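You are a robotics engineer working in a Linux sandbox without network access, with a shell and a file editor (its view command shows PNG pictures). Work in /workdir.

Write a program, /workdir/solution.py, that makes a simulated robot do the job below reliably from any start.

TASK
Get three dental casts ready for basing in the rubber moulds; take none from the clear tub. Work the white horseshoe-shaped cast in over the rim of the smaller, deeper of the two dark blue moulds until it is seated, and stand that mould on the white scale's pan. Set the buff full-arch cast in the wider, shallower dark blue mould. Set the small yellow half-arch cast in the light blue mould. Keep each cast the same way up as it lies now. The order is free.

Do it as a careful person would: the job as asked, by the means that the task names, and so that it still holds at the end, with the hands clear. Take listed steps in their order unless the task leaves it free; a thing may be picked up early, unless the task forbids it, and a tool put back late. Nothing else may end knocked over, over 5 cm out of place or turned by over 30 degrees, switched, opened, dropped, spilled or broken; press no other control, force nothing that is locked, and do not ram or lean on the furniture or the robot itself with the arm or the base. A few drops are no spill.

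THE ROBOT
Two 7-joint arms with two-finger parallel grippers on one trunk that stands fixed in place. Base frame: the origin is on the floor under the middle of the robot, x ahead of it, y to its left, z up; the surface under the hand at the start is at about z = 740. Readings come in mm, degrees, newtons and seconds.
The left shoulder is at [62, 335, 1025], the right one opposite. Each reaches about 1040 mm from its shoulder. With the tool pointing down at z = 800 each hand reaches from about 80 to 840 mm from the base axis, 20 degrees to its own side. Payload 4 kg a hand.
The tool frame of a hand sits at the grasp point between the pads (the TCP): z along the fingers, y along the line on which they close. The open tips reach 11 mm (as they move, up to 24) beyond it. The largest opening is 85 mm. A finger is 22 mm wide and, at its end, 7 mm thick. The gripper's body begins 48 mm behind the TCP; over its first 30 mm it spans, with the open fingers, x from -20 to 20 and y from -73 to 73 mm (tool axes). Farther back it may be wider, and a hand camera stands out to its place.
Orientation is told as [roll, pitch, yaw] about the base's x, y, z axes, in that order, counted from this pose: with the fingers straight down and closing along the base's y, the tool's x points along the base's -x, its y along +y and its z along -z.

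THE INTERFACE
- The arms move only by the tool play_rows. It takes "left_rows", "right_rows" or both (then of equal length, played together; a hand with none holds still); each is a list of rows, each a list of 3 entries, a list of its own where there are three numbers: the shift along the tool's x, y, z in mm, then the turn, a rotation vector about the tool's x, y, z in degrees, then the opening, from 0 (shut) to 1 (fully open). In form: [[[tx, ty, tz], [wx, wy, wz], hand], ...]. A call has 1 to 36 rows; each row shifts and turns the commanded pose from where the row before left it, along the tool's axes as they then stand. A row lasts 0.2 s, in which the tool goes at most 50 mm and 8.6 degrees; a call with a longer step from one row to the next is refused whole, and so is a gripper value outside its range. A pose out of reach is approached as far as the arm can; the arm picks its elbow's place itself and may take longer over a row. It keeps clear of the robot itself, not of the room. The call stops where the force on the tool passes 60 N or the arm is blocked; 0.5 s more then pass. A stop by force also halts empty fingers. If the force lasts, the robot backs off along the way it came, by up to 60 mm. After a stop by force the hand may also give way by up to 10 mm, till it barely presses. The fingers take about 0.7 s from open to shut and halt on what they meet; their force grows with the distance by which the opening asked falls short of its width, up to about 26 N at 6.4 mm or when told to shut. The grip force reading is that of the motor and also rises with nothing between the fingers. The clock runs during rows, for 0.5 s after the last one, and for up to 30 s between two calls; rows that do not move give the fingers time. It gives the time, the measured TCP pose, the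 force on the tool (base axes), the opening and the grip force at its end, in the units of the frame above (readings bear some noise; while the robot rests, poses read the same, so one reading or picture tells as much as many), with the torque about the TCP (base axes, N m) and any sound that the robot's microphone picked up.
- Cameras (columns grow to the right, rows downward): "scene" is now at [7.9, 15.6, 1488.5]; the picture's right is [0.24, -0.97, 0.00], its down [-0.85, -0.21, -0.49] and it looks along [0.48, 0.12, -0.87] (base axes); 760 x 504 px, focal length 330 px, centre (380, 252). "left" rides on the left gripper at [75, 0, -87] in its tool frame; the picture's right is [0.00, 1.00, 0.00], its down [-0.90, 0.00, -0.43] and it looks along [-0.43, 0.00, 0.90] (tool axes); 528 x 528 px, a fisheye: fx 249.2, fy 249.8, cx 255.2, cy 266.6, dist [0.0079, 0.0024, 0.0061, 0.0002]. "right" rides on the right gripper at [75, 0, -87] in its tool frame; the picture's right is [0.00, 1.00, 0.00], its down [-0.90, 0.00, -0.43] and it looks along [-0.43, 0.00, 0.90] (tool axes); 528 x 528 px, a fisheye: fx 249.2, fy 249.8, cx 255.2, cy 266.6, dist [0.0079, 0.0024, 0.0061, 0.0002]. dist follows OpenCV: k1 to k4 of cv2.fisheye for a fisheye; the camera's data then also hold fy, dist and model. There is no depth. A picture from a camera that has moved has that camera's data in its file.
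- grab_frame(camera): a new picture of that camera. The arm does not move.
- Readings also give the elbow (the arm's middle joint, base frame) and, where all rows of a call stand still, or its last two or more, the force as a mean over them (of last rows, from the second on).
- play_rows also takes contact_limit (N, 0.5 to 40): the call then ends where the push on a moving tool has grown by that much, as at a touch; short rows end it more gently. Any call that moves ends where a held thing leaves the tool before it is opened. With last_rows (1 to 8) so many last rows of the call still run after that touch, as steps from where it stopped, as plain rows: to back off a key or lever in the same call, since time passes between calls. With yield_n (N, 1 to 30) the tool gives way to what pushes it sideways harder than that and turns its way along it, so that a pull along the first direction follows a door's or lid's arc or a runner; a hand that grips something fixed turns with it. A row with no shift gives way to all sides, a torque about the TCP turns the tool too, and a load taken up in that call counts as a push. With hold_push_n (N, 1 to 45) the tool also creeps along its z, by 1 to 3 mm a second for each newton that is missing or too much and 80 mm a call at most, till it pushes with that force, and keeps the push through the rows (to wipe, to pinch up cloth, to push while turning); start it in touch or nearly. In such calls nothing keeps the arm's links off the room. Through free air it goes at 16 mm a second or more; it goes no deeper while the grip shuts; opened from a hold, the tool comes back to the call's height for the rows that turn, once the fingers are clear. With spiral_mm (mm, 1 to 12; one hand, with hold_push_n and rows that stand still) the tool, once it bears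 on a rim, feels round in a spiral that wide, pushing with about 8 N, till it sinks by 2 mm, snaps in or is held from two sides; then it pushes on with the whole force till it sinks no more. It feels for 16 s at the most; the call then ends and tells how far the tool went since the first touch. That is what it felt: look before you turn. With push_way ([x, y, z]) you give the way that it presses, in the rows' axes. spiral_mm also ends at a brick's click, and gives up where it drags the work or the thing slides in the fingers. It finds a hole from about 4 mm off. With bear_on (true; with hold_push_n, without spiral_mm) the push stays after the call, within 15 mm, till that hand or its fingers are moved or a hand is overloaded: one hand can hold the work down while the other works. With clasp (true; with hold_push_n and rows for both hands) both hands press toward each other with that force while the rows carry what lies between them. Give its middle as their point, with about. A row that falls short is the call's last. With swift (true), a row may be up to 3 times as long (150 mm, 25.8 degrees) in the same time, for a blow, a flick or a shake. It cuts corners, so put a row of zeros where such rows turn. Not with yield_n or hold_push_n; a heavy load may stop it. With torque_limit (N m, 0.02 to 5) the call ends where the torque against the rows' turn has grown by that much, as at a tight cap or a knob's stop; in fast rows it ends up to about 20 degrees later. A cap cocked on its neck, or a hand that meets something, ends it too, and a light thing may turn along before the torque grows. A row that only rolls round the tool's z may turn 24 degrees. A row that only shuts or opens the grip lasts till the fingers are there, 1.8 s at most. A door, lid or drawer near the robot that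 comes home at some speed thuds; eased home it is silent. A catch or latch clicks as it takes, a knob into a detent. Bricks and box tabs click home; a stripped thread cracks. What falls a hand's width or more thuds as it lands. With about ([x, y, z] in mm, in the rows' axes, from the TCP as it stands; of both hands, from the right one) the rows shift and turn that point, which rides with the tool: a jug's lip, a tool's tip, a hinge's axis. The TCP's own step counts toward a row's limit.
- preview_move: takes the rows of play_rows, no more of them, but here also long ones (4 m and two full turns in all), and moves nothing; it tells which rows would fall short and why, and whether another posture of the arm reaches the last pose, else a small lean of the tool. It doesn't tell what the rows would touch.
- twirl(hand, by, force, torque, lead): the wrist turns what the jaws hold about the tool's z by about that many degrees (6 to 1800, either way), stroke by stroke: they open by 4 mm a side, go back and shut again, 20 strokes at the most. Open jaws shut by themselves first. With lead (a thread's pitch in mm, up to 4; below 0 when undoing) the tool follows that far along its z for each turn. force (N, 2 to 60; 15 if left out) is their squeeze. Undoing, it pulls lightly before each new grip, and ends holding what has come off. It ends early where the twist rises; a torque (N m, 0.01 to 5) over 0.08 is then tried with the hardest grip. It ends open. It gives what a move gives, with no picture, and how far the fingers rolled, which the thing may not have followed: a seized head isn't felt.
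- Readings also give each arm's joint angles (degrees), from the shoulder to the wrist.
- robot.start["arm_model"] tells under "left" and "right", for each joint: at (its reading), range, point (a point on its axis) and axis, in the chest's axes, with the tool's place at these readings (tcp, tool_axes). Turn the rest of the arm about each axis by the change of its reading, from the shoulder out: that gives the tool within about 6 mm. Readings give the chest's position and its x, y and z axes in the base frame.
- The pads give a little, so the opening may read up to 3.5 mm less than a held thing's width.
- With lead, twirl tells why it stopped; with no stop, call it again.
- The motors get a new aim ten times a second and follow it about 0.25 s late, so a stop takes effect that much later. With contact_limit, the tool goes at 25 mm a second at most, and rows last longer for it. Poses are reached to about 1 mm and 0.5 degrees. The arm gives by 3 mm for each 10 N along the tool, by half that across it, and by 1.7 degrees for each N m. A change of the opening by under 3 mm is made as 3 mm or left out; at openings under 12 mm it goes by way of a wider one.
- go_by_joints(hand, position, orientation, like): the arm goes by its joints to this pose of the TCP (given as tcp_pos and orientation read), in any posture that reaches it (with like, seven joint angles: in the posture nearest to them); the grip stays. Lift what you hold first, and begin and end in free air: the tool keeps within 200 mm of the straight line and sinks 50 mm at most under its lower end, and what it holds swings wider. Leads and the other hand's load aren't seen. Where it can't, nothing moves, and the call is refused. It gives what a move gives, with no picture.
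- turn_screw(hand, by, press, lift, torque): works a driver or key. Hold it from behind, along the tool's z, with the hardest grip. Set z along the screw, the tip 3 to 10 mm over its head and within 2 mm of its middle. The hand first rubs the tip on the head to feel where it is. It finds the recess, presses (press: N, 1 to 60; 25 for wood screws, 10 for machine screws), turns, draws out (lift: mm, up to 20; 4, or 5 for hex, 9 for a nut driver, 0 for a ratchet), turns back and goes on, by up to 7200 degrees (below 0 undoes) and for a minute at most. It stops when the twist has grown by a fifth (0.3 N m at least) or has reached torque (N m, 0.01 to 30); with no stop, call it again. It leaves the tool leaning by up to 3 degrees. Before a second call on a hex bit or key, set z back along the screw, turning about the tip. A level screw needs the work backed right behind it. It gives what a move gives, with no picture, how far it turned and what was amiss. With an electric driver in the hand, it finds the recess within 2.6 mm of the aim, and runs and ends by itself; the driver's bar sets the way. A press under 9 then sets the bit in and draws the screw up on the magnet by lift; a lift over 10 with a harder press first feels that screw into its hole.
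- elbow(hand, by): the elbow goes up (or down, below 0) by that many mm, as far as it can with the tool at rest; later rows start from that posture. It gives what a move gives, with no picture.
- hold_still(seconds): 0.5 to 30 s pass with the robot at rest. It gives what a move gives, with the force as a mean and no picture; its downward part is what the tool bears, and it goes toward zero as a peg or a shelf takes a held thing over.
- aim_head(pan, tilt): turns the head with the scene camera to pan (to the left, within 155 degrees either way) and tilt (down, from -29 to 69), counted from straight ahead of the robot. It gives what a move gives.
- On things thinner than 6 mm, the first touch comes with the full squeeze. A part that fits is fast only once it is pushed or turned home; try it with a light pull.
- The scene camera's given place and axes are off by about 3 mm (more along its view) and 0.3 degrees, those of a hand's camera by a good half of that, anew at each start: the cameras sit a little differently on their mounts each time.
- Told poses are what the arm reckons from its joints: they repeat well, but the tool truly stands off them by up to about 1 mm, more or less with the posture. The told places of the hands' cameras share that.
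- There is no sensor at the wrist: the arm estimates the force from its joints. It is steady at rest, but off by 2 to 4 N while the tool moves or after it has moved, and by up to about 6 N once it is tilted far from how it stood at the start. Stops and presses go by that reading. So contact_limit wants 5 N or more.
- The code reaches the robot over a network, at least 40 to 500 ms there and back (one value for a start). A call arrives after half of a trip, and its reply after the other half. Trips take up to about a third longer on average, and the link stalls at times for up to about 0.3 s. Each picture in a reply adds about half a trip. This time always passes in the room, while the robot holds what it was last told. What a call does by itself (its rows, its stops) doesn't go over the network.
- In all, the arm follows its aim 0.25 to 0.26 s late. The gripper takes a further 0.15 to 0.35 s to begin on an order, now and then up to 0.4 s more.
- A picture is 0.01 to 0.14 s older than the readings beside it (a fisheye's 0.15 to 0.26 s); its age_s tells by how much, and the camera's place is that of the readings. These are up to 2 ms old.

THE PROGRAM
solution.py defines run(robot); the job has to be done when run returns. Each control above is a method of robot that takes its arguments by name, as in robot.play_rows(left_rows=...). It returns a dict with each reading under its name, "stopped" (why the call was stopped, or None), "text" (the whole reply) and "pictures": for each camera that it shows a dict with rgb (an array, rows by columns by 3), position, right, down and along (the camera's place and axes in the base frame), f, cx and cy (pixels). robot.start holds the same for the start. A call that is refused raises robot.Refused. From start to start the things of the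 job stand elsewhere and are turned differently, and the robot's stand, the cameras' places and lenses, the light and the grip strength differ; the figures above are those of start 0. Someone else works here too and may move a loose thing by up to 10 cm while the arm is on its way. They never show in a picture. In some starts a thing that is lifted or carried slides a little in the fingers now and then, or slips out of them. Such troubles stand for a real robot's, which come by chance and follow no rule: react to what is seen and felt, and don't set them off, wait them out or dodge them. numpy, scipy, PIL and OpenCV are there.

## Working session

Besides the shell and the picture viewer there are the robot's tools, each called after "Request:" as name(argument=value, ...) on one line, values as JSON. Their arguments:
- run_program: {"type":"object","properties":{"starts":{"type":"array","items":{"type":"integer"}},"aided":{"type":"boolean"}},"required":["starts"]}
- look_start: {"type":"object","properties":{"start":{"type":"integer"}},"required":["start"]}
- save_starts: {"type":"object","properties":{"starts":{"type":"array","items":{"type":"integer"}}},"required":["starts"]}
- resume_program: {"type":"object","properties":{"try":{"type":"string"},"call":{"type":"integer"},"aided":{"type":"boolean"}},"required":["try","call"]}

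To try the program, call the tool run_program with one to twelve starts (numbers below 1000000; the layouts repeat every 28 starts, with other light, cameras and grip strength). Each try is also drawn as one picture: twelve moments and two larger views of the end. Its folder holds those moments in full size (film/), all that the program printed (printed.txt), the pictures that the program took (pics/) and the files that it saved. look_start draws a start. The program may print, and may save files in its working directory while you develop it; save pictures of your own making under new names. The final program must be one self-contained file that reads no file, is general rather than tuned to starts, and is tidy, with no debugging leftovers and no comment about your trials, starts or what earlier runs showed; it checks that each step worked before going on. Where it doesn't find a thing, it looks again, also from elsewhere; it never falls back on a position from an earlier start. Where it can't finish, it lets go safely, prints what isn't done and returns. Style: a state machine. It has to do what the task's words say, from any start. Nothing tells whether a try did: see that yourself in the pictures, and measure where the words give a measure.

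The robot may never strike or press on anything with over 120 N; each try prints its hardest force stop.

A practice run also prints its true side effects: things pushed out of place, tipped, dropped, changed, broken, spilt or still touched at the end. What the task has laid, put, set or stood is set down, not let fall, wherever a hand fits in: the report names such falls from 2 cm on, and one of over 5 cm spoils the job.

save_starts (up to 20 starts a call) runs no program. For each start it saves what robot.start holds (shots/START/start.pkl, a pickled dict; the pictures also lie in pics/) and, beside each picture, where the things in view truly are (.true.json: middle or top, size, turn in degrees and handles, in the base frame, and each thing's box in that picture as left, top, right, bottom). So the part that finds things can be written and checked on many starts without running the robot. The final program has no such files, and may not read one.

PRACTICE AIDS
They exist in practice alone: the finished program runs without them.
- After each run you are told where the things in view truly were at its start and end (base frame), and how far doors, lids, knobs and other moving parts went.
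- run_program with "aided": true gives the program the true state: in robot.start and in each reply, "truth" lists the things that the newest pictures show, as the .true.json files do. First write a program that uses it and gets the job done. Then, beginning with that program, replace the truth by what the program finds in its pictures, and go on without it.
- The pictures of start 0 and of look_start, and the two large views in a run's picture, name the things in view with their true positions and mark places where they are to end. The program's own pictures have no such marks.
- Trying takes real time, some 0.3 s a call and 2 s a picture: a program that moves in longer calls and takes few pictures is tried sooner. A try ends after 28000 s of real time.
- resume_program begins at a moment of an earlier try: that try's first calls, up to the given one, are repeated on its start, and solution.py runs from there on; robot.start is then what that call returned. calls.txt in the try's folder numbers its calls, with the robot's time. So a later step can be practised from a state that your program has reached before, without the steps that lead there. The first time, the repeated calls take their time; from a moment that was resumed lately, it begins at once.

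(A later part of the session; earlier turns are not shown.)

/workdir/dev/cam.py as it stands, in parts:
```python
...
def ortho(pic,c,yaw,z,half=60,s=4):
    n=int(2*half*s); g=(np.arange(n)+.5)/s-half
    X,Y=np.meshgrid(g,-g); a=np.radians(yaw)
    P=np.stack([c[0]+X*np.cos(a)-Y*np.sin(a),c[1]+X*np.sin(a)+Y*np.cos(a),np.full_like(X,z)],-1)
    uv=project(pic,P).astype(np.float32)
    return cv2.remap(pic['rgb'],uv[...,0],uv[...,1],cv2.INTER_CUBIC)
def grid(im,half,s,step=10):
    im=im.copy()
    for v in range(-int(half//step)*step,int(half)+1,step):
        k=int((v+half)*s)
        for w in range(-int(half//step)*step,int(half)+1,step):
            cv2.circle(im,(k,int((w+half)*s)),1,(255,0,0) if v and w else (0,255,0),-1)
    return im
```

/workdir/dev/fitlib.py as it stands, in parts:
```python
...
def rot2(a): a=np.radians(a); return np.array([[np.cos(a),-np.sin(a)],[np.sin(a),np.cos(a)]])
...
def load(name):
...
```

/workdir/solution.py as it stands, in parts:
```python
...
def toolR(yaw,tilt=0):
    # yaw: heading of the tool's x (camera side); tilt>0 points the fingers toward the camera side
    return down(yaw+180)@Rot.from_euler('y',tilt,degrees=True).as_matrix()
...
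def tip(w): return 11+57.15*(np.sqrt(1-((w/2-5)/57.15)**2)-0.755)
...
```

View /workdir/view/fit_small.png

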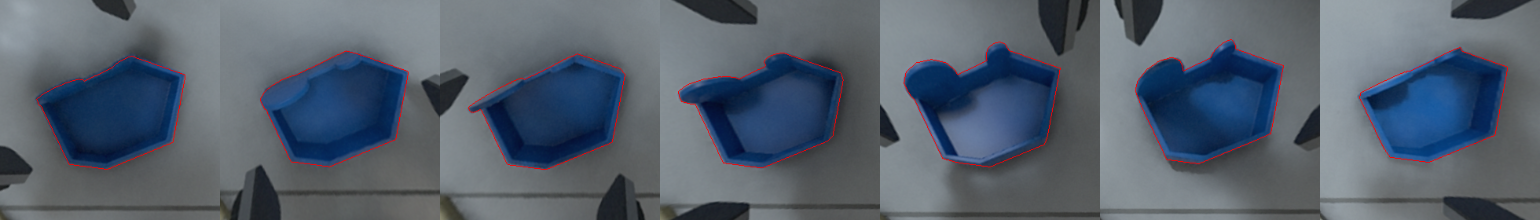

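```bash
mkdir -p /workdir/src && cd /workdir && cat > src/a_geom.py <<'EOF'
import cv2
import numpy as np
from scipy.spatial.transform import Rotation

BENCH = 740.0
UP = np.array([0.0, 0.0, 1.0])


# ---------------------------------------------------------------- geometry

def wrap(angle):
    return (angle + 180.0) % 360.0 - 180.0


def unit(angle):
    return np.array([np.cos(np.radians(angle)), np.sin(np.radians(angle))])


def turn(points, angle):
    c, s = unit(angle)
    return np.asarray(points, float) @ np.array([[c, s], [-s, c]])


def bearing(vector):
    return np.degrees(np.arctan2(vector[1], vector[0]))


def gap(a, b):
    return float(np.hypot(a[0] - b[0], a[1] - b[1]))


def at_height(points, z):
    return np.c_[np.asarray(points, float), np.full(len(points), float(z))]


def circle(x, y, radius, n=12):
    return np.array([x, y]) + radius * unit(np.arange(n) * 360.0 / n).T


def tool_axes(heading, tilt):
    """Tool axes as columns. The camera is on the side of `heading`; `tilt` leans the fingers that way."""
    (ch, sh), (ct, st) = unit(heading), unit(tilt)
    return np.array([[ch * ct, sh, ch * st], [sh * ct, -ch, sh * st], [st, 0.0, -ct]])


def tip_reach(opening):
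    """How far the finger tips stand out beyond the TCP at this opening."""
    return np.sqrt(57.15 ** 2 - (opening / 2 - 5) ** 2) - 32.15


def project(pic, points):
    d = np.asarray(points, float) - np.asarray(pic['position'])
    x, y, z = (d @ np.asarray(pic[axis]) for axis in ('right', 'down', 'along'))
    if pic.get('model') == 'fisheye':
        r = np.hypot(x, y) + 1e-9
        theta = np.arctan2(r, z)
        scale = theta * np.polyval([*pic['dist'][::-1], 1.0], theta ** 2) / r
    else:
        scale = 1.0 / np.maximum(z, 1e-3)
    return np.stack([pic['f'] * scale * x + pic['cx'], pic.get('fy', pic['f']) * scale * y + pic['cy']], -1)

EOF
cat > dev/arm0.py <<'EOF'
LEVEL = np.diag([-1.0, 1.0, -1.0])
class Arm:
    def __init__(self, robot, side):
        self.robot, self.side = robot, side
        self.sign = -1 if side == 'left' else 1
        self.shoulder = np.array([60.0, -330.0 * self.sign, 1025.0])
        self.opening = 85.0
        self.read(robot.start)
    def read(self, reply):
        self.reply=reply
        self.tcp = np.array(reply[self.side + '_tcp_pos'], float)
        self.axes = Rotation.from_euler('xyz', reply[self.side + '_orientation'], degrees=True).as_matrix() @ LEVEL
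        self.joints = reply[self.side + '_joint angles']
    def azimuth(self,p): return bearing(np.asarray(p[:2]) - self.shoulder[:2])
    def home(self):
        p=[340.,-470.*self.sign,1000.]; az=self.azimuth(p)
        o=Rotation.from_matrix(tool_axes(az,0)@LEVEL).as_euler('xyz',degrees=True)
        self.read(self.robot.go_by_joints(hand=self.side,position=p,orientation=o.tolist(),like=[self.sign*az,15,0,100,0,65,0]))
    def move(self,p,h,t,step=45):
        p=np.array(p,float); R=tool_axes(h,t); rv=Rotation.from_matrix(self.axes.T@R).as_rotvec()
        n=max(1,int(np.ceil(max(np.linalg.norm(p-self.tcp)/step,np.degrees(np.linalg.norm(rv))/8))))
        rows=[];Rc=self.axes.copy();d=(p-self.tcp)/n
        for i in range(n):
            rows.append([(Rc.T@d).tolist(),(np.degrees(rv)/n).tolist(),1.0]); Rc=Rc@Rotation.from_rotvec(rv/n).as_matrix()
        rows+=[[[0,0,0],[0,0,0],1.0]]*2
        self.read(self.robot.play_rows(**{self.side+'_rows':rows}))
        if self.reply['stopped']: print('STOP',self.reply['stopped'])
import pickle
def run(robot):
    L,R=Arm(robot,'left'),Arm(robot,'right')
    R.home(); L.home(); out=[]
    def grab(cam,A=None):
        rep=robot.grab_frame(camera=cam); p=rep['pictures'][cam]
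        out.append(dict(cam=cam,pic=p,truth=rep['truth'],tcp=A and A.tcp,axes=A and A.axes,joints=A and A.joints,t=rep['time_s']))
    robot.aim_head(pan=8,tilt=52); grab('scene')
    for A,poses in ((L,[(380,300,950,0,0),(660,330,930,0,20),(600,100,930,-22,20)]),(R,[(380,-90,950,30,0),(660,-110,930,20,20)])):
        for x,y,z,h,t in poses:
            A.move([x,y,z],h,t); grab(A.side,A)
        p=[340.,-470.*A.sign,1000.]; A.move(p,A.azimuth(p),0)
    pickle.dump(out,open('survey.pkl','wb'))
EOF
cat src/a_geom.py dev/arm0.py > solution.py; python3 -c "
import sys; sys.path.insert(0,'dev')
import solution as s, base as b, numpy as np
print(np.abs(s.tool_axes(37,21)-b.toolR(37,21)).max(), s.tip_reach(60), b.tip(60), s.tip_reach(85))"
```

```text
1.1102230246251565e-16 19.241852467098326 19.243602467098324 10.976239112633046
```

Request:
run_program(starts=[13,25], aided=true)

```text
start 13: the program crashed; ended at 18 s after 4 calls; force stops 0; side effects: none; picture: runs/008_start13/film.png
truly, at the start (base frame, mm): white lower cast middle [452.0, 88.0, 752.0], turned 156.0 degrees; medium base former middle [576.0, 98.0, 754.0], turned 154.0 degrees; kitchen scale pan top [558.0, -200.0, 758.0], turned -90.0 degrees; buff upper cast middle [841.0, 88.0, 754.0], turned -97.0 degrees; large base former middle [801.0, -11.0, 750.0], turned 9.0 degrees; numbered yellow part cast middle [363.0, 323.0, 751.0], turned 29.0 degrees; small base former middle [626.0, -39.0, 756.0], turned -95.0 degrees; kitchen scale middle [540.0, -200.0, 749.0], turned -90.0 degrees; kitchen scale tare button middle [454.0, -255.0, 759.0], slid to -0.0 (shut 0.0, open 2.0); hollow printed model middle [406.0, 393.0, 754.0], turned -90.0 degrees; yellow cast scrap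 middle [595.0, 424.0, 778.0], turned -130.0 degrees; yellow cast scrap middle [578.0, 445.0, 774.0], turned -121.0 degrees; white cast scrap middle [542.0, 456.0, 767.0], turned -66.0 degrees; blue impression tray middle [601.0, 471.0, 782.0], turned 139.0 degrees; yellow upper cast middle [585.0, 433.0, 757.0], turned 33.0 degrees; buff cast scrap middle [574.0, 467.0, 765.0], turned -144.0 degrees
truly, at the end (base frame, mm): white lower cast middle [452.0, 88.0, 752.0], turned 156.0 degrees; medium base former middle [576.0, 98.0, 754.0], turned 154.0 degrees; kitchen scale pan top [558.0, -200.0, 758.0], turned -90.0 degrees; buff upper cast middle [841.0, 88.0, 754.0], turned -97.0 degrees; large base former middle [801.0, -11.0, 750.0], turned 9.0 degrees; numbered yellow part cast middle [363.0, 323.0, 751.0], turned 29.0 degrees; small base former middle [626.0, -39.0, 756.0], turned -95.0 degrees; hollow printed model middle [406.0, 393.0, 754.0], turned -90.0 degrees; printed arch model middle [438.0, 512.0, 751.0], turned -90.0 degrees; white cast scrap middle [542.0, 456.0, 767.0], turned -66.0 degrees; collet ring middle [438.0, 644.0, 753.0], turned to 0.0 degrees (shut 0.0, open 60.0); handpiece middle [434.0, 648.0, 753.0], turned 53.0 degrees; yellow cast scrap middle [572.0, 494.0, 772.0], turned -146.0 degrees; yellow cast scrap middle [578.0, 445.0, 774.0], turned -121.0 degrees; yellow cast scrap middle [591.0, 494.0, 784.0], turned -157.0 degrees; buff cast scrap middle [574.0, 467.0, 765.0], turned -144.0 degrees
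truly, parts that move: kitchen scale tare button slides from 0 (shut) to 2 (open) mm: -0 at the start, -0 to -0 on the way, -0 at the end; collet ring turns from 0 (shut) to 60 (open) degrees: 0 at the start, 0 to 0 on the way, 0 at the end
Traceback (most recent call last):
  File "solution.py", line 96, in run
    robot.aim_head(pan=8,tilt=52); grab('scene')
                                   ~~~~^^^^^^^^^
  File "solution.py", line 95, in grab
    out.append(dict(cam=cam,pic=p,truth=rep['truth'],tcp=A and A.tcp,axes=A and A.axes,joints=A and A.joints,t=rep['time_s']))
                                                                                                               ~~~^^^^^^^^^^
KeyError: 'time_s'

start 25: the program crashed; ended at 18 s after 4 calls; force stops 0; side effects: none; picture: runs/008_start25/film.png
truly, at the start (base frame, mm): white lower cast middle [526.0, 302.0, 752.0], turned 25.0 degrees; medium base former middle [639.0, 195.0, 754.0], turned 150.0 degrees; kitchen scale pan top [558.0, -150.0, 758.0], turned -90.0 degrees; buff upper cast middle [805.0, 422.0, 754.0], turned -37.0 degrees; large base former middle [762.0, -74.0, 750.0], turned 73.0 degrees; numbered yellow part cast middle [330.0, 300.0, 751.0], turned -24.0 degrees; small base former middle [445.0, 71.0, 756.0], turned -168.0 degrees; blue impression tray middle [601.0, 521.0, 782.0], turned 139.0 degrees; yellow cast scrap middle [595.0, 474.0, 778.0], turned -130.0 degrees; yellow cast scrap middle [578.0, 495.0, 774.0], turned -121.0 degrees; yellow cast scrap middle [591.0, 544.0, 784.0], turned -157.0 degrees; white cast scrap middle [542.0, 506.0, 767.0], turned -66.0 degrees; yellow cast scrap middle [572.0, 544.0, 772.0], turned -146.0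 degrees; buff cast scrap middle [574.0, 517.0, 765.0], turned -144.0 degrees; clear tub middle [604.0, 515.0, 774.0], turned -148.0 degrees; yellow cast scrap middle [622.0, 532.0, 766.0], turned -77.0 degrees
truly, at the end (base frame, mm): white lower cast middle [526.0, 302.0, 752.0], turned 25.0 degrees; medium base former middle [639.0, 195.0, 754.0], turned 150.0 degrees; kitchen scale pan top [558.0, -150.0, 758.0], turned -90.0 degrees; buff upper cast middle [805.0, 422.0, 754.0], turned -37.0 degrees; large base former middle [762.0, -74.0, 750.0], turned 73.0 degrees; numbered yellow part cast middle [330.0, 300.0, 751.0], turned -24.0 degrees; small base former middle [445.0, 71.0, 756.0], turned -168.0 degrees; hollow printed model middle [406.0, 443.0, 754.0], turned -90.0 degrees; printed arch model middle [438.0, 562.0, 751.0], turned -90.0 degrees; white cast scrap middle [542.0, 506.0, 767.0], turned -66.0 degrees; yellow cast scrap middle [578.0, 495.0, 774.0], turned -121.0 degrees; yellow cast scrap middle [572.0, 544.0, 772.0], turned -146.0 degrees; buff cast scrap middle [574.0, 517.0, 765.0], turned -144.0 degrees; blue impression tray middle [601.0, 521.0, 782.0], turned 139.0 degrees; yellow cast scrap middle [595.0, 474.0, 778.0], turned -130.0 degrees; yellow cast scrap middle [591.0, 544.0, 784.0], turned -157.0 degrees
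Traceback (most recent call last):
  File "solution.py", line 96, in run
    robot.aim_head(pan=8,tilt=52); grab('scene')
                                   ~~~~^^^^^^^^^
  File "solution.py", line 95, in grab
    out.append(dict(cam=cam,pic=p,truth=rep['truth'],tcp=A and A.tcp,axes=A and A.axes,joints=A and A.joints,t=rep['time_s']))
                                                                                                               ~~~^^^^^^^^^^
KeyError: 'time_s'
```

```bash
cd /workdir && sed -i "s/,t=rep\['time_s'\]//" dev/arm0.py && cat src/a_geom.py dev/arm0.py > solution.py
```

```text
(no output)
```

Request:
run_program(starts=[13,25,26,3], aided=true)

```text
start 13: the program ran to its end; ended at 37 s after 16 calls; force stops 0; side effects: none; picture: runs/009_start13/film.png
truly, at the start (base frame, mm): white lower cast middle [452.0, 88.0, 752.0], turned 156.0 degrees; medium base former middle [576.0, 98.0, 754.0], turned 154.0 degrees; kitchen scale pan top [558.0, -200.0, 758.0], turned -90.0 degrees; buff upper cast middle [841.0, 88.0, 754.0], turned -97.0 degrees; large base former middle [801.0, -11.0, 750.0], turned 9.0 degrees; numbered yellow part cast middle [363.0, 323.0, 751.0], turned 29.0 degrees; small base former middle [626.0, -39.0, 756.0], turned -95.0 degrees; kitchen scale middle [540.0, -200.0, 749.0], turned -90.0 degrees; kitchen scale tare button middle [454.0, -255.0, 759.0], slid to -0.0 (shut 0.0, open 2.0); hollow printed model middle [406.0, 393.0, 754.0], turned -90.0 degrees; yellow cast scrap middle [595.0, 424.0, 778.0], turned -130.0 degrees; yellow cast scrap middle [578.0, 445.0, 774.0], turned -121.0 degrees; white cast scrap middle [542.0, 456.0, 767.0], turned -66.0 degrees; blue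 impression tray middle [601.0, 471.0, 782.0], turned 139.0 degrees; yellow upper cast middle [585.0, 433.0, 757.0], turned 33.0 degrees; buff cast scrap middle [574.0, 467.0, 765.0], turned -144.0 degrees
truly, at the end (base frame, mm): white lower cast middle [452.0, 88.0, 752.0], turned 156.0 degrees; medium base former middle [576.0, 98.0, 754.0], turned 154.0 degrees; kitchen scale pan top [558.0, -200.0, 758.0], turned -90.0 degrees; buff upper cast middle [841.0, 88.0, 754.0], turned -97.0 degrees; large base former middle [801.0, -11.0, 750.0], turned 9.0 degrees; numbered yellow part cast middle [363.0, 323.0, 751.0], turned 29.0 degrees; small base former middle [626.0, -39.0, 756.0], turned -95.0 degrees; hollow printed model middle [406.0, 393.0, 754.0], turned -90.0 degrees; printed arch model middle [438.0, 512.0, 751.0], turned -90.0 degrees; white cast scrap middle [542.0, 456.0, 767.0], turned -66.0 degrees; collet ring middle [438.0, 644.0, 753.0], turned to 0.0 degrees (shut 0.0, open 60.0); handpiece middle [434.0, 648.0, 753.0], turned 53.0 degrees; yellow cast scrap middle [572.0, 494.0, 772.0], turned -146.0 degrees; yellow cast scrap middle [578.0, 445.0, 774.0], turned -121.0 degrees; yellow cast scrap middle [591.0, 494.0, 784.0], turned -157.0 degrees; blue impression tray middle [601.0, 471.0, 782.0], turned 139.0 degrees
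truly, parts that move: kitchen scale tare button slides from 0 (shut) to 2 (open) mm: -0 at the start, -0 to -0 on the way, -0 at the end; collet ring turns from 0 (shut) to 60 (open) degrees: 0 at the start, 0 to 0 on the way, 0 at the end

start 25: the program ran to its end; ended at 39 s after 16 calls; force stops 0; side effects: none; picture: runs/009_start25/film.png
truly, at the start (base frame, mm): white lower cast middle [526.0, 302.0, 752.0], turned 25.0 degrees; medium base former middle [639.0, 195.0, 754.0], turned 150.0 degrees; kitchen scale pan top [558.0, -150.0, 758.0], turned -90.0 degrees; buff upper cast middle [805.0, 422.0, 754.0], turned -37.0 degrees; large base former middle [762.0, -74.0, 750.0], turned 73.0 degrees; numbered yellow part cast middle [330.0, 300.0, 751.0], turned -24.0 degrees; small base former middle [445.0, 71.0, 756.0], turned -168.0 degrees; blue impression tray middle [601.0, 521.0, 782.0], turned 139.0 degrees; yellow cast scrap middle [595.0, 474.0, 778.0], turned -130.0 degrees; yellow cast scrap middle [578.0, 495.0, 774.0], turned -121.0 degrees; yellow cast scrap middle [591.0, 544.0, 784.0], turned -157.0 degrees; white cast scrap middle [542.0, 506.0, 767.0], turned -66.0 degrees; yellow cast scrap middle [572.0, 544.0, 772.0], turned -146.0 degrees; buff cast scrap middle [574.0, 517.0, 765.0], turned -144.0 degrees; clear tub middle [604.0, 515.0, 774.0], turned -148.0 degrees; yellow cast scrap middle [622.0, 532.0, 766.0], turned -77.0 degrees
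truly, at the end (base frame, mm): white lower cast middle [526.0, 302.0, 752.0], turned 25.0 degrees; medium base former middle [639.0, 195.0, 754.0], turned 150.0 degrees; kitchen scale pan top [558.0, -150.0, 758.0], turned -90.0 degrees; buff upper cast middle [805.0, 422.0, 754.0], turned -37.0 degrees; large base former middle [762.0, -74.0, 750.0], turned 73.0 degrees; numbered yellow part cast middle [330.0, 300.0, 751.0], turned -24.0 degrees; small base former middle [445.0, 71.0, 756.0], turned -168.0 degrees; hollow printed model middle [406.0, 443.0, 754.0], turned -90.0 degrees; printed arch model middle [438.0, 562.0, 751.0], turned -90.0 degrees; white cast scrap middle [542.0, 506.0, 767.0], turned -66.0 degrees; yellow cast scrap middle [578.0, 495.0, 774.0], turned -121.0 degrees; yellow cast scrap middle [572.0, 544.0, 772.0], turned -146.0 degrees; blue impression tray middle [601.0, 521.0, 782.0], turned 139.0 degrees; yellow cast scrap middle [591.0, 544.0, 784.0], turned -157.0 degrees; yellow cast scrap middle [595.0, 474.0, 778.0], turned -130.0 degrees; collet ring middle [438.0, 694.0, 753.0], turned to 0.0 degrees (shut 0.0, open 60.0)
truly, parts that move: kitchen scale tare button slides from 0 (shut) to 2 (open) mm: -0 at the start, -0 to -0 on the way, -0 at the end; collet ring turns from 0 (shut) to 60 (open) degrees: 0 at the start, 0 to 0 on the way, 0 at the end

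start 26: the program ran to its end; ended at 42 s after 16 calls; force stops 0; side effects: none; picture: runs/009_start26/film.png
truly, at the start (base frame, mm): white lower cast middle [644.0, 186.0, 752.0], turned 169.0 degrees; medium base former middle [475.0, 164.0, 754.0], turned -80.0 degrees; kitchen scale pan top [658.0, -250.0, 758.0], turned -90.0 degrees; buff upper cast middle [873.0, 323.0, 754.0], turned 129.0 degrees; large base former middle [882.0, -115.0, 750.0], turned 58.0 degrees; numbered yellow part cast middle [621.0, 88.0, 751.0], turned 22.0 degrees; small base former middle [485.0, -59.0, 756.0], turned -123.0 degrees; hollow printed model middle [506.0, 343.0, 754.0], turned -90.0 degrees; yellow cast scrap middle [695.0, 374.0, 778.0], turned -130.0 degrees; white cast scrap middle [642.0, 406.0, 767.0], turned -66.0 degrees; yellow cast scrap middle [678.0, 395.0, 774.0], turned -121.0 degrees; blue impression tray middle [701.0, 421.0, 782.0], turned 139.0 degrees; yellow upper cast middle [685.0, 383.0, 757.0], turned 33.0 degrees; kitchen scale tare button middle [554.0, -305.0, 759.0], slid to -0.0 (shut 0.0, open 2.0); buff cast scrap middle [673.0, 417.0, 765.0], turned -144.0 degrees; clear tub middle [704.0, 415.0, 774.0], turned -148.0 degrees
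truly, at the end (base frame, mm): white lower cast middle [644.0, 186.0, 752.0], turned 169.0 degrees; medium base former middle [475.0, 164.0, 754.0], turned -80.0 degrees; kitchen scale pan top [658.0, -250.0, 758.0], turned -90.0 degrees; buff upper cast middle [873.0, 323.0, 754.0], turned 129.0 degrees; large base former middle [882.0, -115.0, 750.0], turned 58.0 degrees; numbered yellow part cast middle [621.0, 88.0, 751.0], turned 22.0 degrees; small base former middle [485.0, -59.0, 756.0], turned -123.0 degrees; printed arch model middle [538.0, 462.0, 751.0], turned -90.0 degrees; hollow printed model middle [506.0, 343.0, 754.0], turned -90.0 degrees; handpiece middle [534.0, 598.0, 753.0], turned 53.0 degrees; collet ring middle [538.0, 594.0, 753.0], turned to 0.0 degrees (shut 0.0, open 60.0); kitchen scale tare button middle [554.0, -305.0, 759.0], slid to -0.0 (shut 0.0, open 2.0); premolar denture tooth middle [573.0, 633.0, 743.0], turned -40.0 degrees; pink wax rod middle [578.0, 628.0, 742.0], turned -141.0 degrees; white cast scrap middle [642.0, 406.0, 767.0], turned -66.0 degrees; yellow cast scrap middle [672.0, 444.0, 772.0], turned -146.0 degrees
truly, parts that move: kitchen scale tare button slides from 0 (shut) to 2 (open) mm: -0 at the start, -0 to -0 on the way, -0 at the end; collet ring turns from 0 (shut) to 60 (open) degrees: 0 at the start, 0 to 0 on the way, 0 at the end

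start 3: the program ran to its end; ended at 37 s after 16 calls; force stops 0; side effects: none; picture: runs/009_start3/film.png
truly, at the start (base frame, mm): white lower cast middle [479.0, 309.0, 752.0], turned 54.0 degrees; medium base former middle [791.0, 244.0, 754.0], turned 22.0 degrees; kitchen scale pan top [658.0, -150.0, 758.0], turned -90.0 degrees; buff upper cast middle [729.0, 122.0, 754.0], turned -167.0 degrees; large base former middle [888.0, 21.0, 750.0], turned 73.0 degrees; numbered yellow part cast middle [587.0, 223.0, 751.0], turned 39.0 degrees; small base former middle [603.0, 62.0, 756.0], turned -105.0 degrees; hollow printed model middle [506.0, 443.0, 754.0], turned -90.0 degrees; kitchen scale tare button middle [554.0, -205.0, 759.0], slid to -0.0 (shut 0.0, open 2.0); kitchen scale middle [640.0, -150.0, 749.0], turned -90.0 degrees; white cast scrap middle [642.0, 506.0, 767.0], turned -66.0 degrees; yellow cast scrap middle [695.0, 474.0, 778.0], turned -130.0 degrees; yellow cast scrap middle [678.0, 495.0, 774.0], turned -121.0 degrees; printed arch model middle [538.0, 562.0, 751.0], turned -90.0 degrees; yellow upper cast middle [685.0, 483.0, 757.0], turned 33.0 degrees; blue impression tray middle [701.0, 521.0, 782.0], turned 139.0 degrees
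truly, at the end (base frame, mm): white lower cast middle [479.0, 309.0, 752.0], turned 54.0 degrees; medium base former middle [791.0, 244.0, 754.0], turned 22.0 degrees; kitchen scale pan top [658.0, -150.0, 758.0], turned -90.0 degrees; buff upper cast middle [729.0, 122.0, 754.0], turned -167.0 degrees; large base former middle [888.0, 21.0, 750.0], turned 73.0 degrees; numbered yellow part cast middle [587.0, 223.0, 751.0], turned 39.0 degrees; small base former middle [603.0, 62.0, 756.0], turned -105.0 degrees; hollow printed model middle [506.0, 443.0, 754.0], turned -90.0 degrees; printed arch model middle [538.0, 562.0, 751.0], turned -90.0 degrees; white cast scrap middle [642.0, 506.0, 767.0], turned -66.0 degrees; collet ring middle [538.0, 694.0, 753.0], turned to 0.0 degrees (shut 0.0, open 60.0); handpiece middle [534.0, 698.0, 753.0], turned 53.0 degrees; yellow cast scrap middle [678.0, 495.0, 774.0], turned -121.0 degrees; yellow cast scrap middle [672.0, 544.0, 772.0], turned -146.0 degrees; buff cast scrap middle [674.0, 517.0, 765.0], turned -144.0 degrees; kitchen scale tare button middle [554.0, -205.0, 759.0], slid to -0.0 (shut 0.0, open 2.0)
truly, parts that move: kitchen scale tare button slides from 0 (shut) to 2 (open) mm: -0 at the start, -0 to -0 on the way, -0 at the end; collet ring turns from 0 (shut) to 60 (open) degrees: 0 at the start, 0 to 0 on the way, 0 at the end
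```

```bash
cd /workdir && cat > dev/sv.py <<'EOF'
import sys,pickle,cv2,numpy as np
D=pickle.load(open(f'runs/{sys.argv[1]}/survey.pkl','rb'))
ims=[]
for d in D:
    im=d['pic']['rgb']; print(d['cam'],d['joints'],d['pic'].get('age_s'))
    if d['cam']=='scene': im=cv2.resize(im[60:360,200:650],(528,352)); im=np.vstack([im,np.zeros((176,528,3),np.uint8)])
    ims.append(im)
cv2.imwrite('view/a.png',np.vstack([np.hstack(ims[:3]),np.hstack(ims[3:6])])[...,::-1])
EOF
python3 dev/sv.py 009_start25
```

```text
scene None 0.031
left [-16.8, 10.4, -25.4, 115.6, 5.5, 55.1, -11.7] 0.245
left [-12.3, 33.9, -19.5, 87.7, 17.3, 41.1, -13.0] 0.244
left [9.0, 32.7, -22.3, 90.8, 21.1, 39.7, -18.3] 0.24
right [9.7, 22.8, -36.8, 102.3, 15.3, 60.1, -21.9] 0.223
right [4.9, 39.8, -26.8, 79.2, 25.4, 46.1, -18.2] 0.219
```

View /workdir/view/a.png

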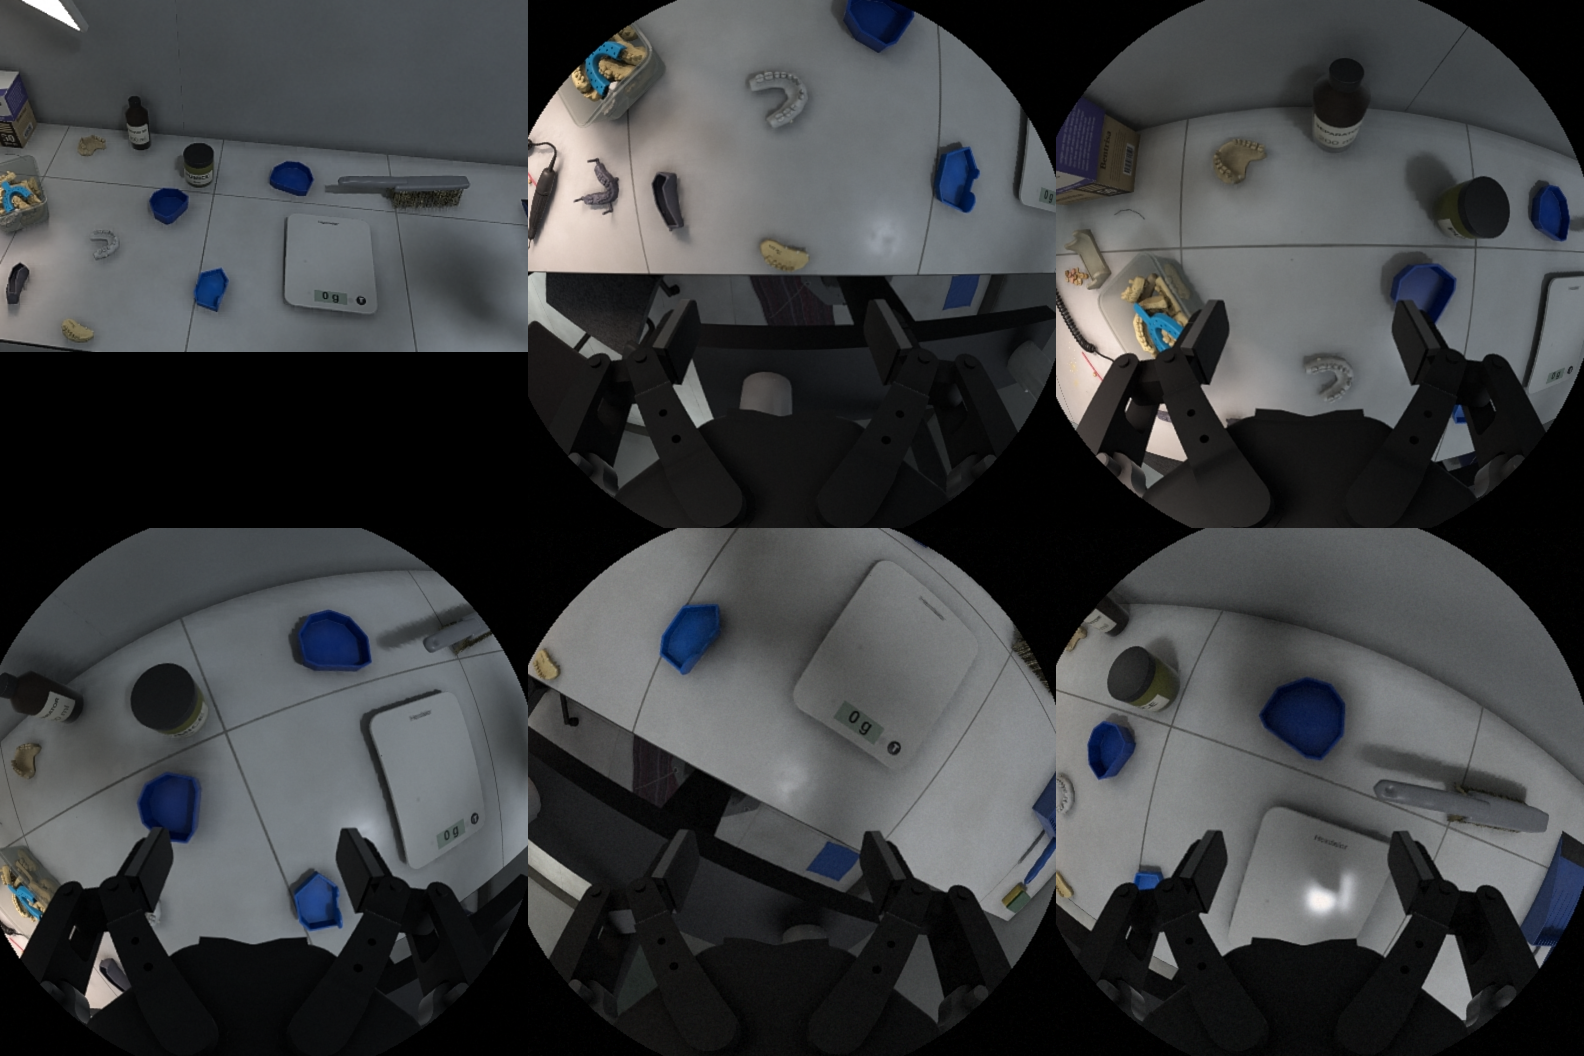

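```bash
cd /workdir && cat > dev/o1.py <<'EOF'
import sys,pickle; sys.path.insert(0,'dev')
from cam import *
from fitlib import load
D=pickle.load(open('runs/009_start25/survey.pkl','rb'))
g=lambda im:(255*(im/255.)**0.7).astype(np.uint8)
a=grid(g(ortho(D[4]['pic'],(558,-150),-90,758,half=140,s=2)),140,2,10)
V=load('white'); ims=[]
for i in (3,14,25,9):
    n,p,pose=V[i%len(V)]; im=ortho(p,pose,pose[3],760,half=46.667,s=3).astype(np.float32); im=(im-im.mean())*3+128
    ims.append(im.clip(0,255).astype(np.uint8)[:280,:280])
b=np.vstack([np.hstack(ims[:2]),np.hstack(ims[2:])])
V=load('small'); n,p,pose=V[4]
c=grid(g(ortho(p,pose,pose[3],746,half=56,s=5)),56,5,10)
cv2.imwrite('view/a.png',np.hstack([a,b,c])[...,::-1]); print(len(load('white')))
EOF
python3 dev/o1.py
```

```text
21
```

View /workdir/view/a.png

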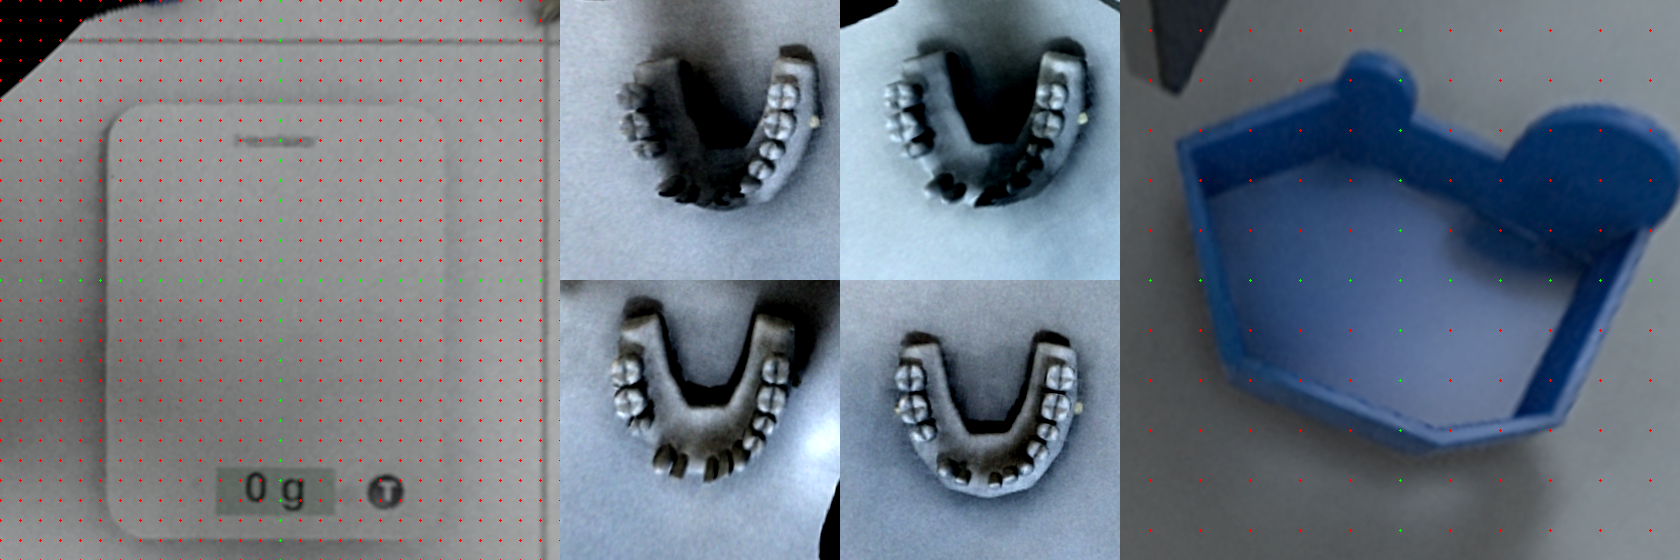

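```bash
cd /workdir && cat > dev/o2.py <<'EOF'
import sys,pickle; sys.path.insert(0,'dev')
from cam import *
from fitlib import *
from scipy.optimize import minimize
g=lambda im:(255*(im/255.)**0.6).astype(np.uint8)
V=load('small'); print([v[0] for v in V])
rim=np.array([(-45.5,22.5),(-14.5,34),(43,7.5),(26,-30),(3,-33.5),(-37,-18)])
def planes(P):
    e=np.roll(P,-1,0)-P; n=np.c_[-e[:,1],e[:,0]]/np.linalg.norm(e,axis=1)[:,None]; return n,(n*P).sum(1)
def inset(P,d):
    n,o=planes(P); o=o-d
    return np.array([np.linalg.solve([n[i-1],n[i]],[o[i-1],o[i]]) for i in range(len(P))])
fl=inset(rim,5.0); print(fl.round(1))
cal={'004_start16left':(-1.4,1.3,-1),'004_start12left':(2,.2,-1.8),'004_start12right':(2.9,.8,1.2),'004_start1left':(.3,-.3,.8),'004_start1right':(2.5,1.8,.8)}
ims=[]
for i in (1,3,5,13,15,17):
    n,p,pose=V[i]; c=cal[n]; h=-p['down'].copy(); h[2]=0; h/=np.linalg.norm(h); off=c[0]*h+c[1]*np.array([-h[1],h[0],0])+[0,0,c[2]]
    im=g(ortho(p,pose[:3]+off,pose[3],746+c[2],half=52,s=5))
    for x,y in fl: cv2.circle(im,(int((x+52)*5),int((52-y)*5)),3,(255,0,0),-1)
    ims.append(im)
cv2.imwrite('view/a.png',np.vstack([np.hstack(ims[:3]),np.hstack(ims[3:])])[...,::-1])
Y=np.array([(2,32),(11.5,26.5),(13.5,17),(12,0),(15.5,-24.5),(10.5,-31.5),(-1,-28.5),(-9.5,-18.5),(-14,-9),(-16.5,5.5),(-10,24)])
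n,o=planes(fl)
for a in range(0,360,5):
    P=Y@rot2(a).T; s=(P@n.T).max(0)
    r=minimize(lambda t:(s+n@t-o).max(),[0,0],method='Nelder-Mead',options=dict(initial_simplex=[[0,0],[3,0],[0,3]]))
    if r.fun<-0.5: print(a,r.x.round(1),round(-r.fun,1))
EOF
python3 dev/o2.py
```

```text
['004_start1right', '004_start1right', '004_start1right', '004_start1right', '004_start1right', '004_start1right', '004_start1right', '004_start1right', '004_start1right', '004_start1right', '004_start1right', '004_start12right', '004_start12right', '004_start12right', '004_start12right', '004_start12right', '004_start12right', '004_start12right', '004_start12right', '004_start12right', '004_start12right', '004_start12right', '004_start16left', '004_start16left', '004_start16left', '004_start16left', '004_start16left', '004_start16left', '004_start16left', '004_start16left', '004_start16left']
[[-39.7  19.3]
 [-14.7  28.6]
 [ 36.4   5. ]
 [ 22.6 -25.5]
 [  3.6 -28.4]
 [-32.7 -14.3]]
35 [-5.2 -2.5] 0.9
40 [-5.3 -2.7] 1.8
45 [-6.9 -3.3] 2.8
50 [-7.5 -3.1] 3.4
55 [-7.2 -2.7] 3.6
60 [-6.4 -1.9] 3.7
65 [-5.5 -1.1] 4.1
70 [-4.4 -0.2] 4.4
75 [-3.2 -2.2] 3.7
80 [-1.9 -4.2] 3.2
85 [-1.5 -5.3] 2.3
90 [-1.6 -5.7] 1.3
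215 [-2.3  2. ] 1.4
220 [-1.8  2. ] 2.2
225 [-2.6  2. ] 2.8
230 [-3.5  2. ] 3.6
235 [-2.8  2.3] 3.5
240 [-2.4  2.5] 2.6
245 [-2.   2.5] 1.9
250 [-1.6  2.3] 1.5
255 [-1.3  2.1] 1.2
260 [-1.   1.8] 1.2
265 [-0.6  1.3] 1.4
270 [-0.6 -0.4] 1.3
```

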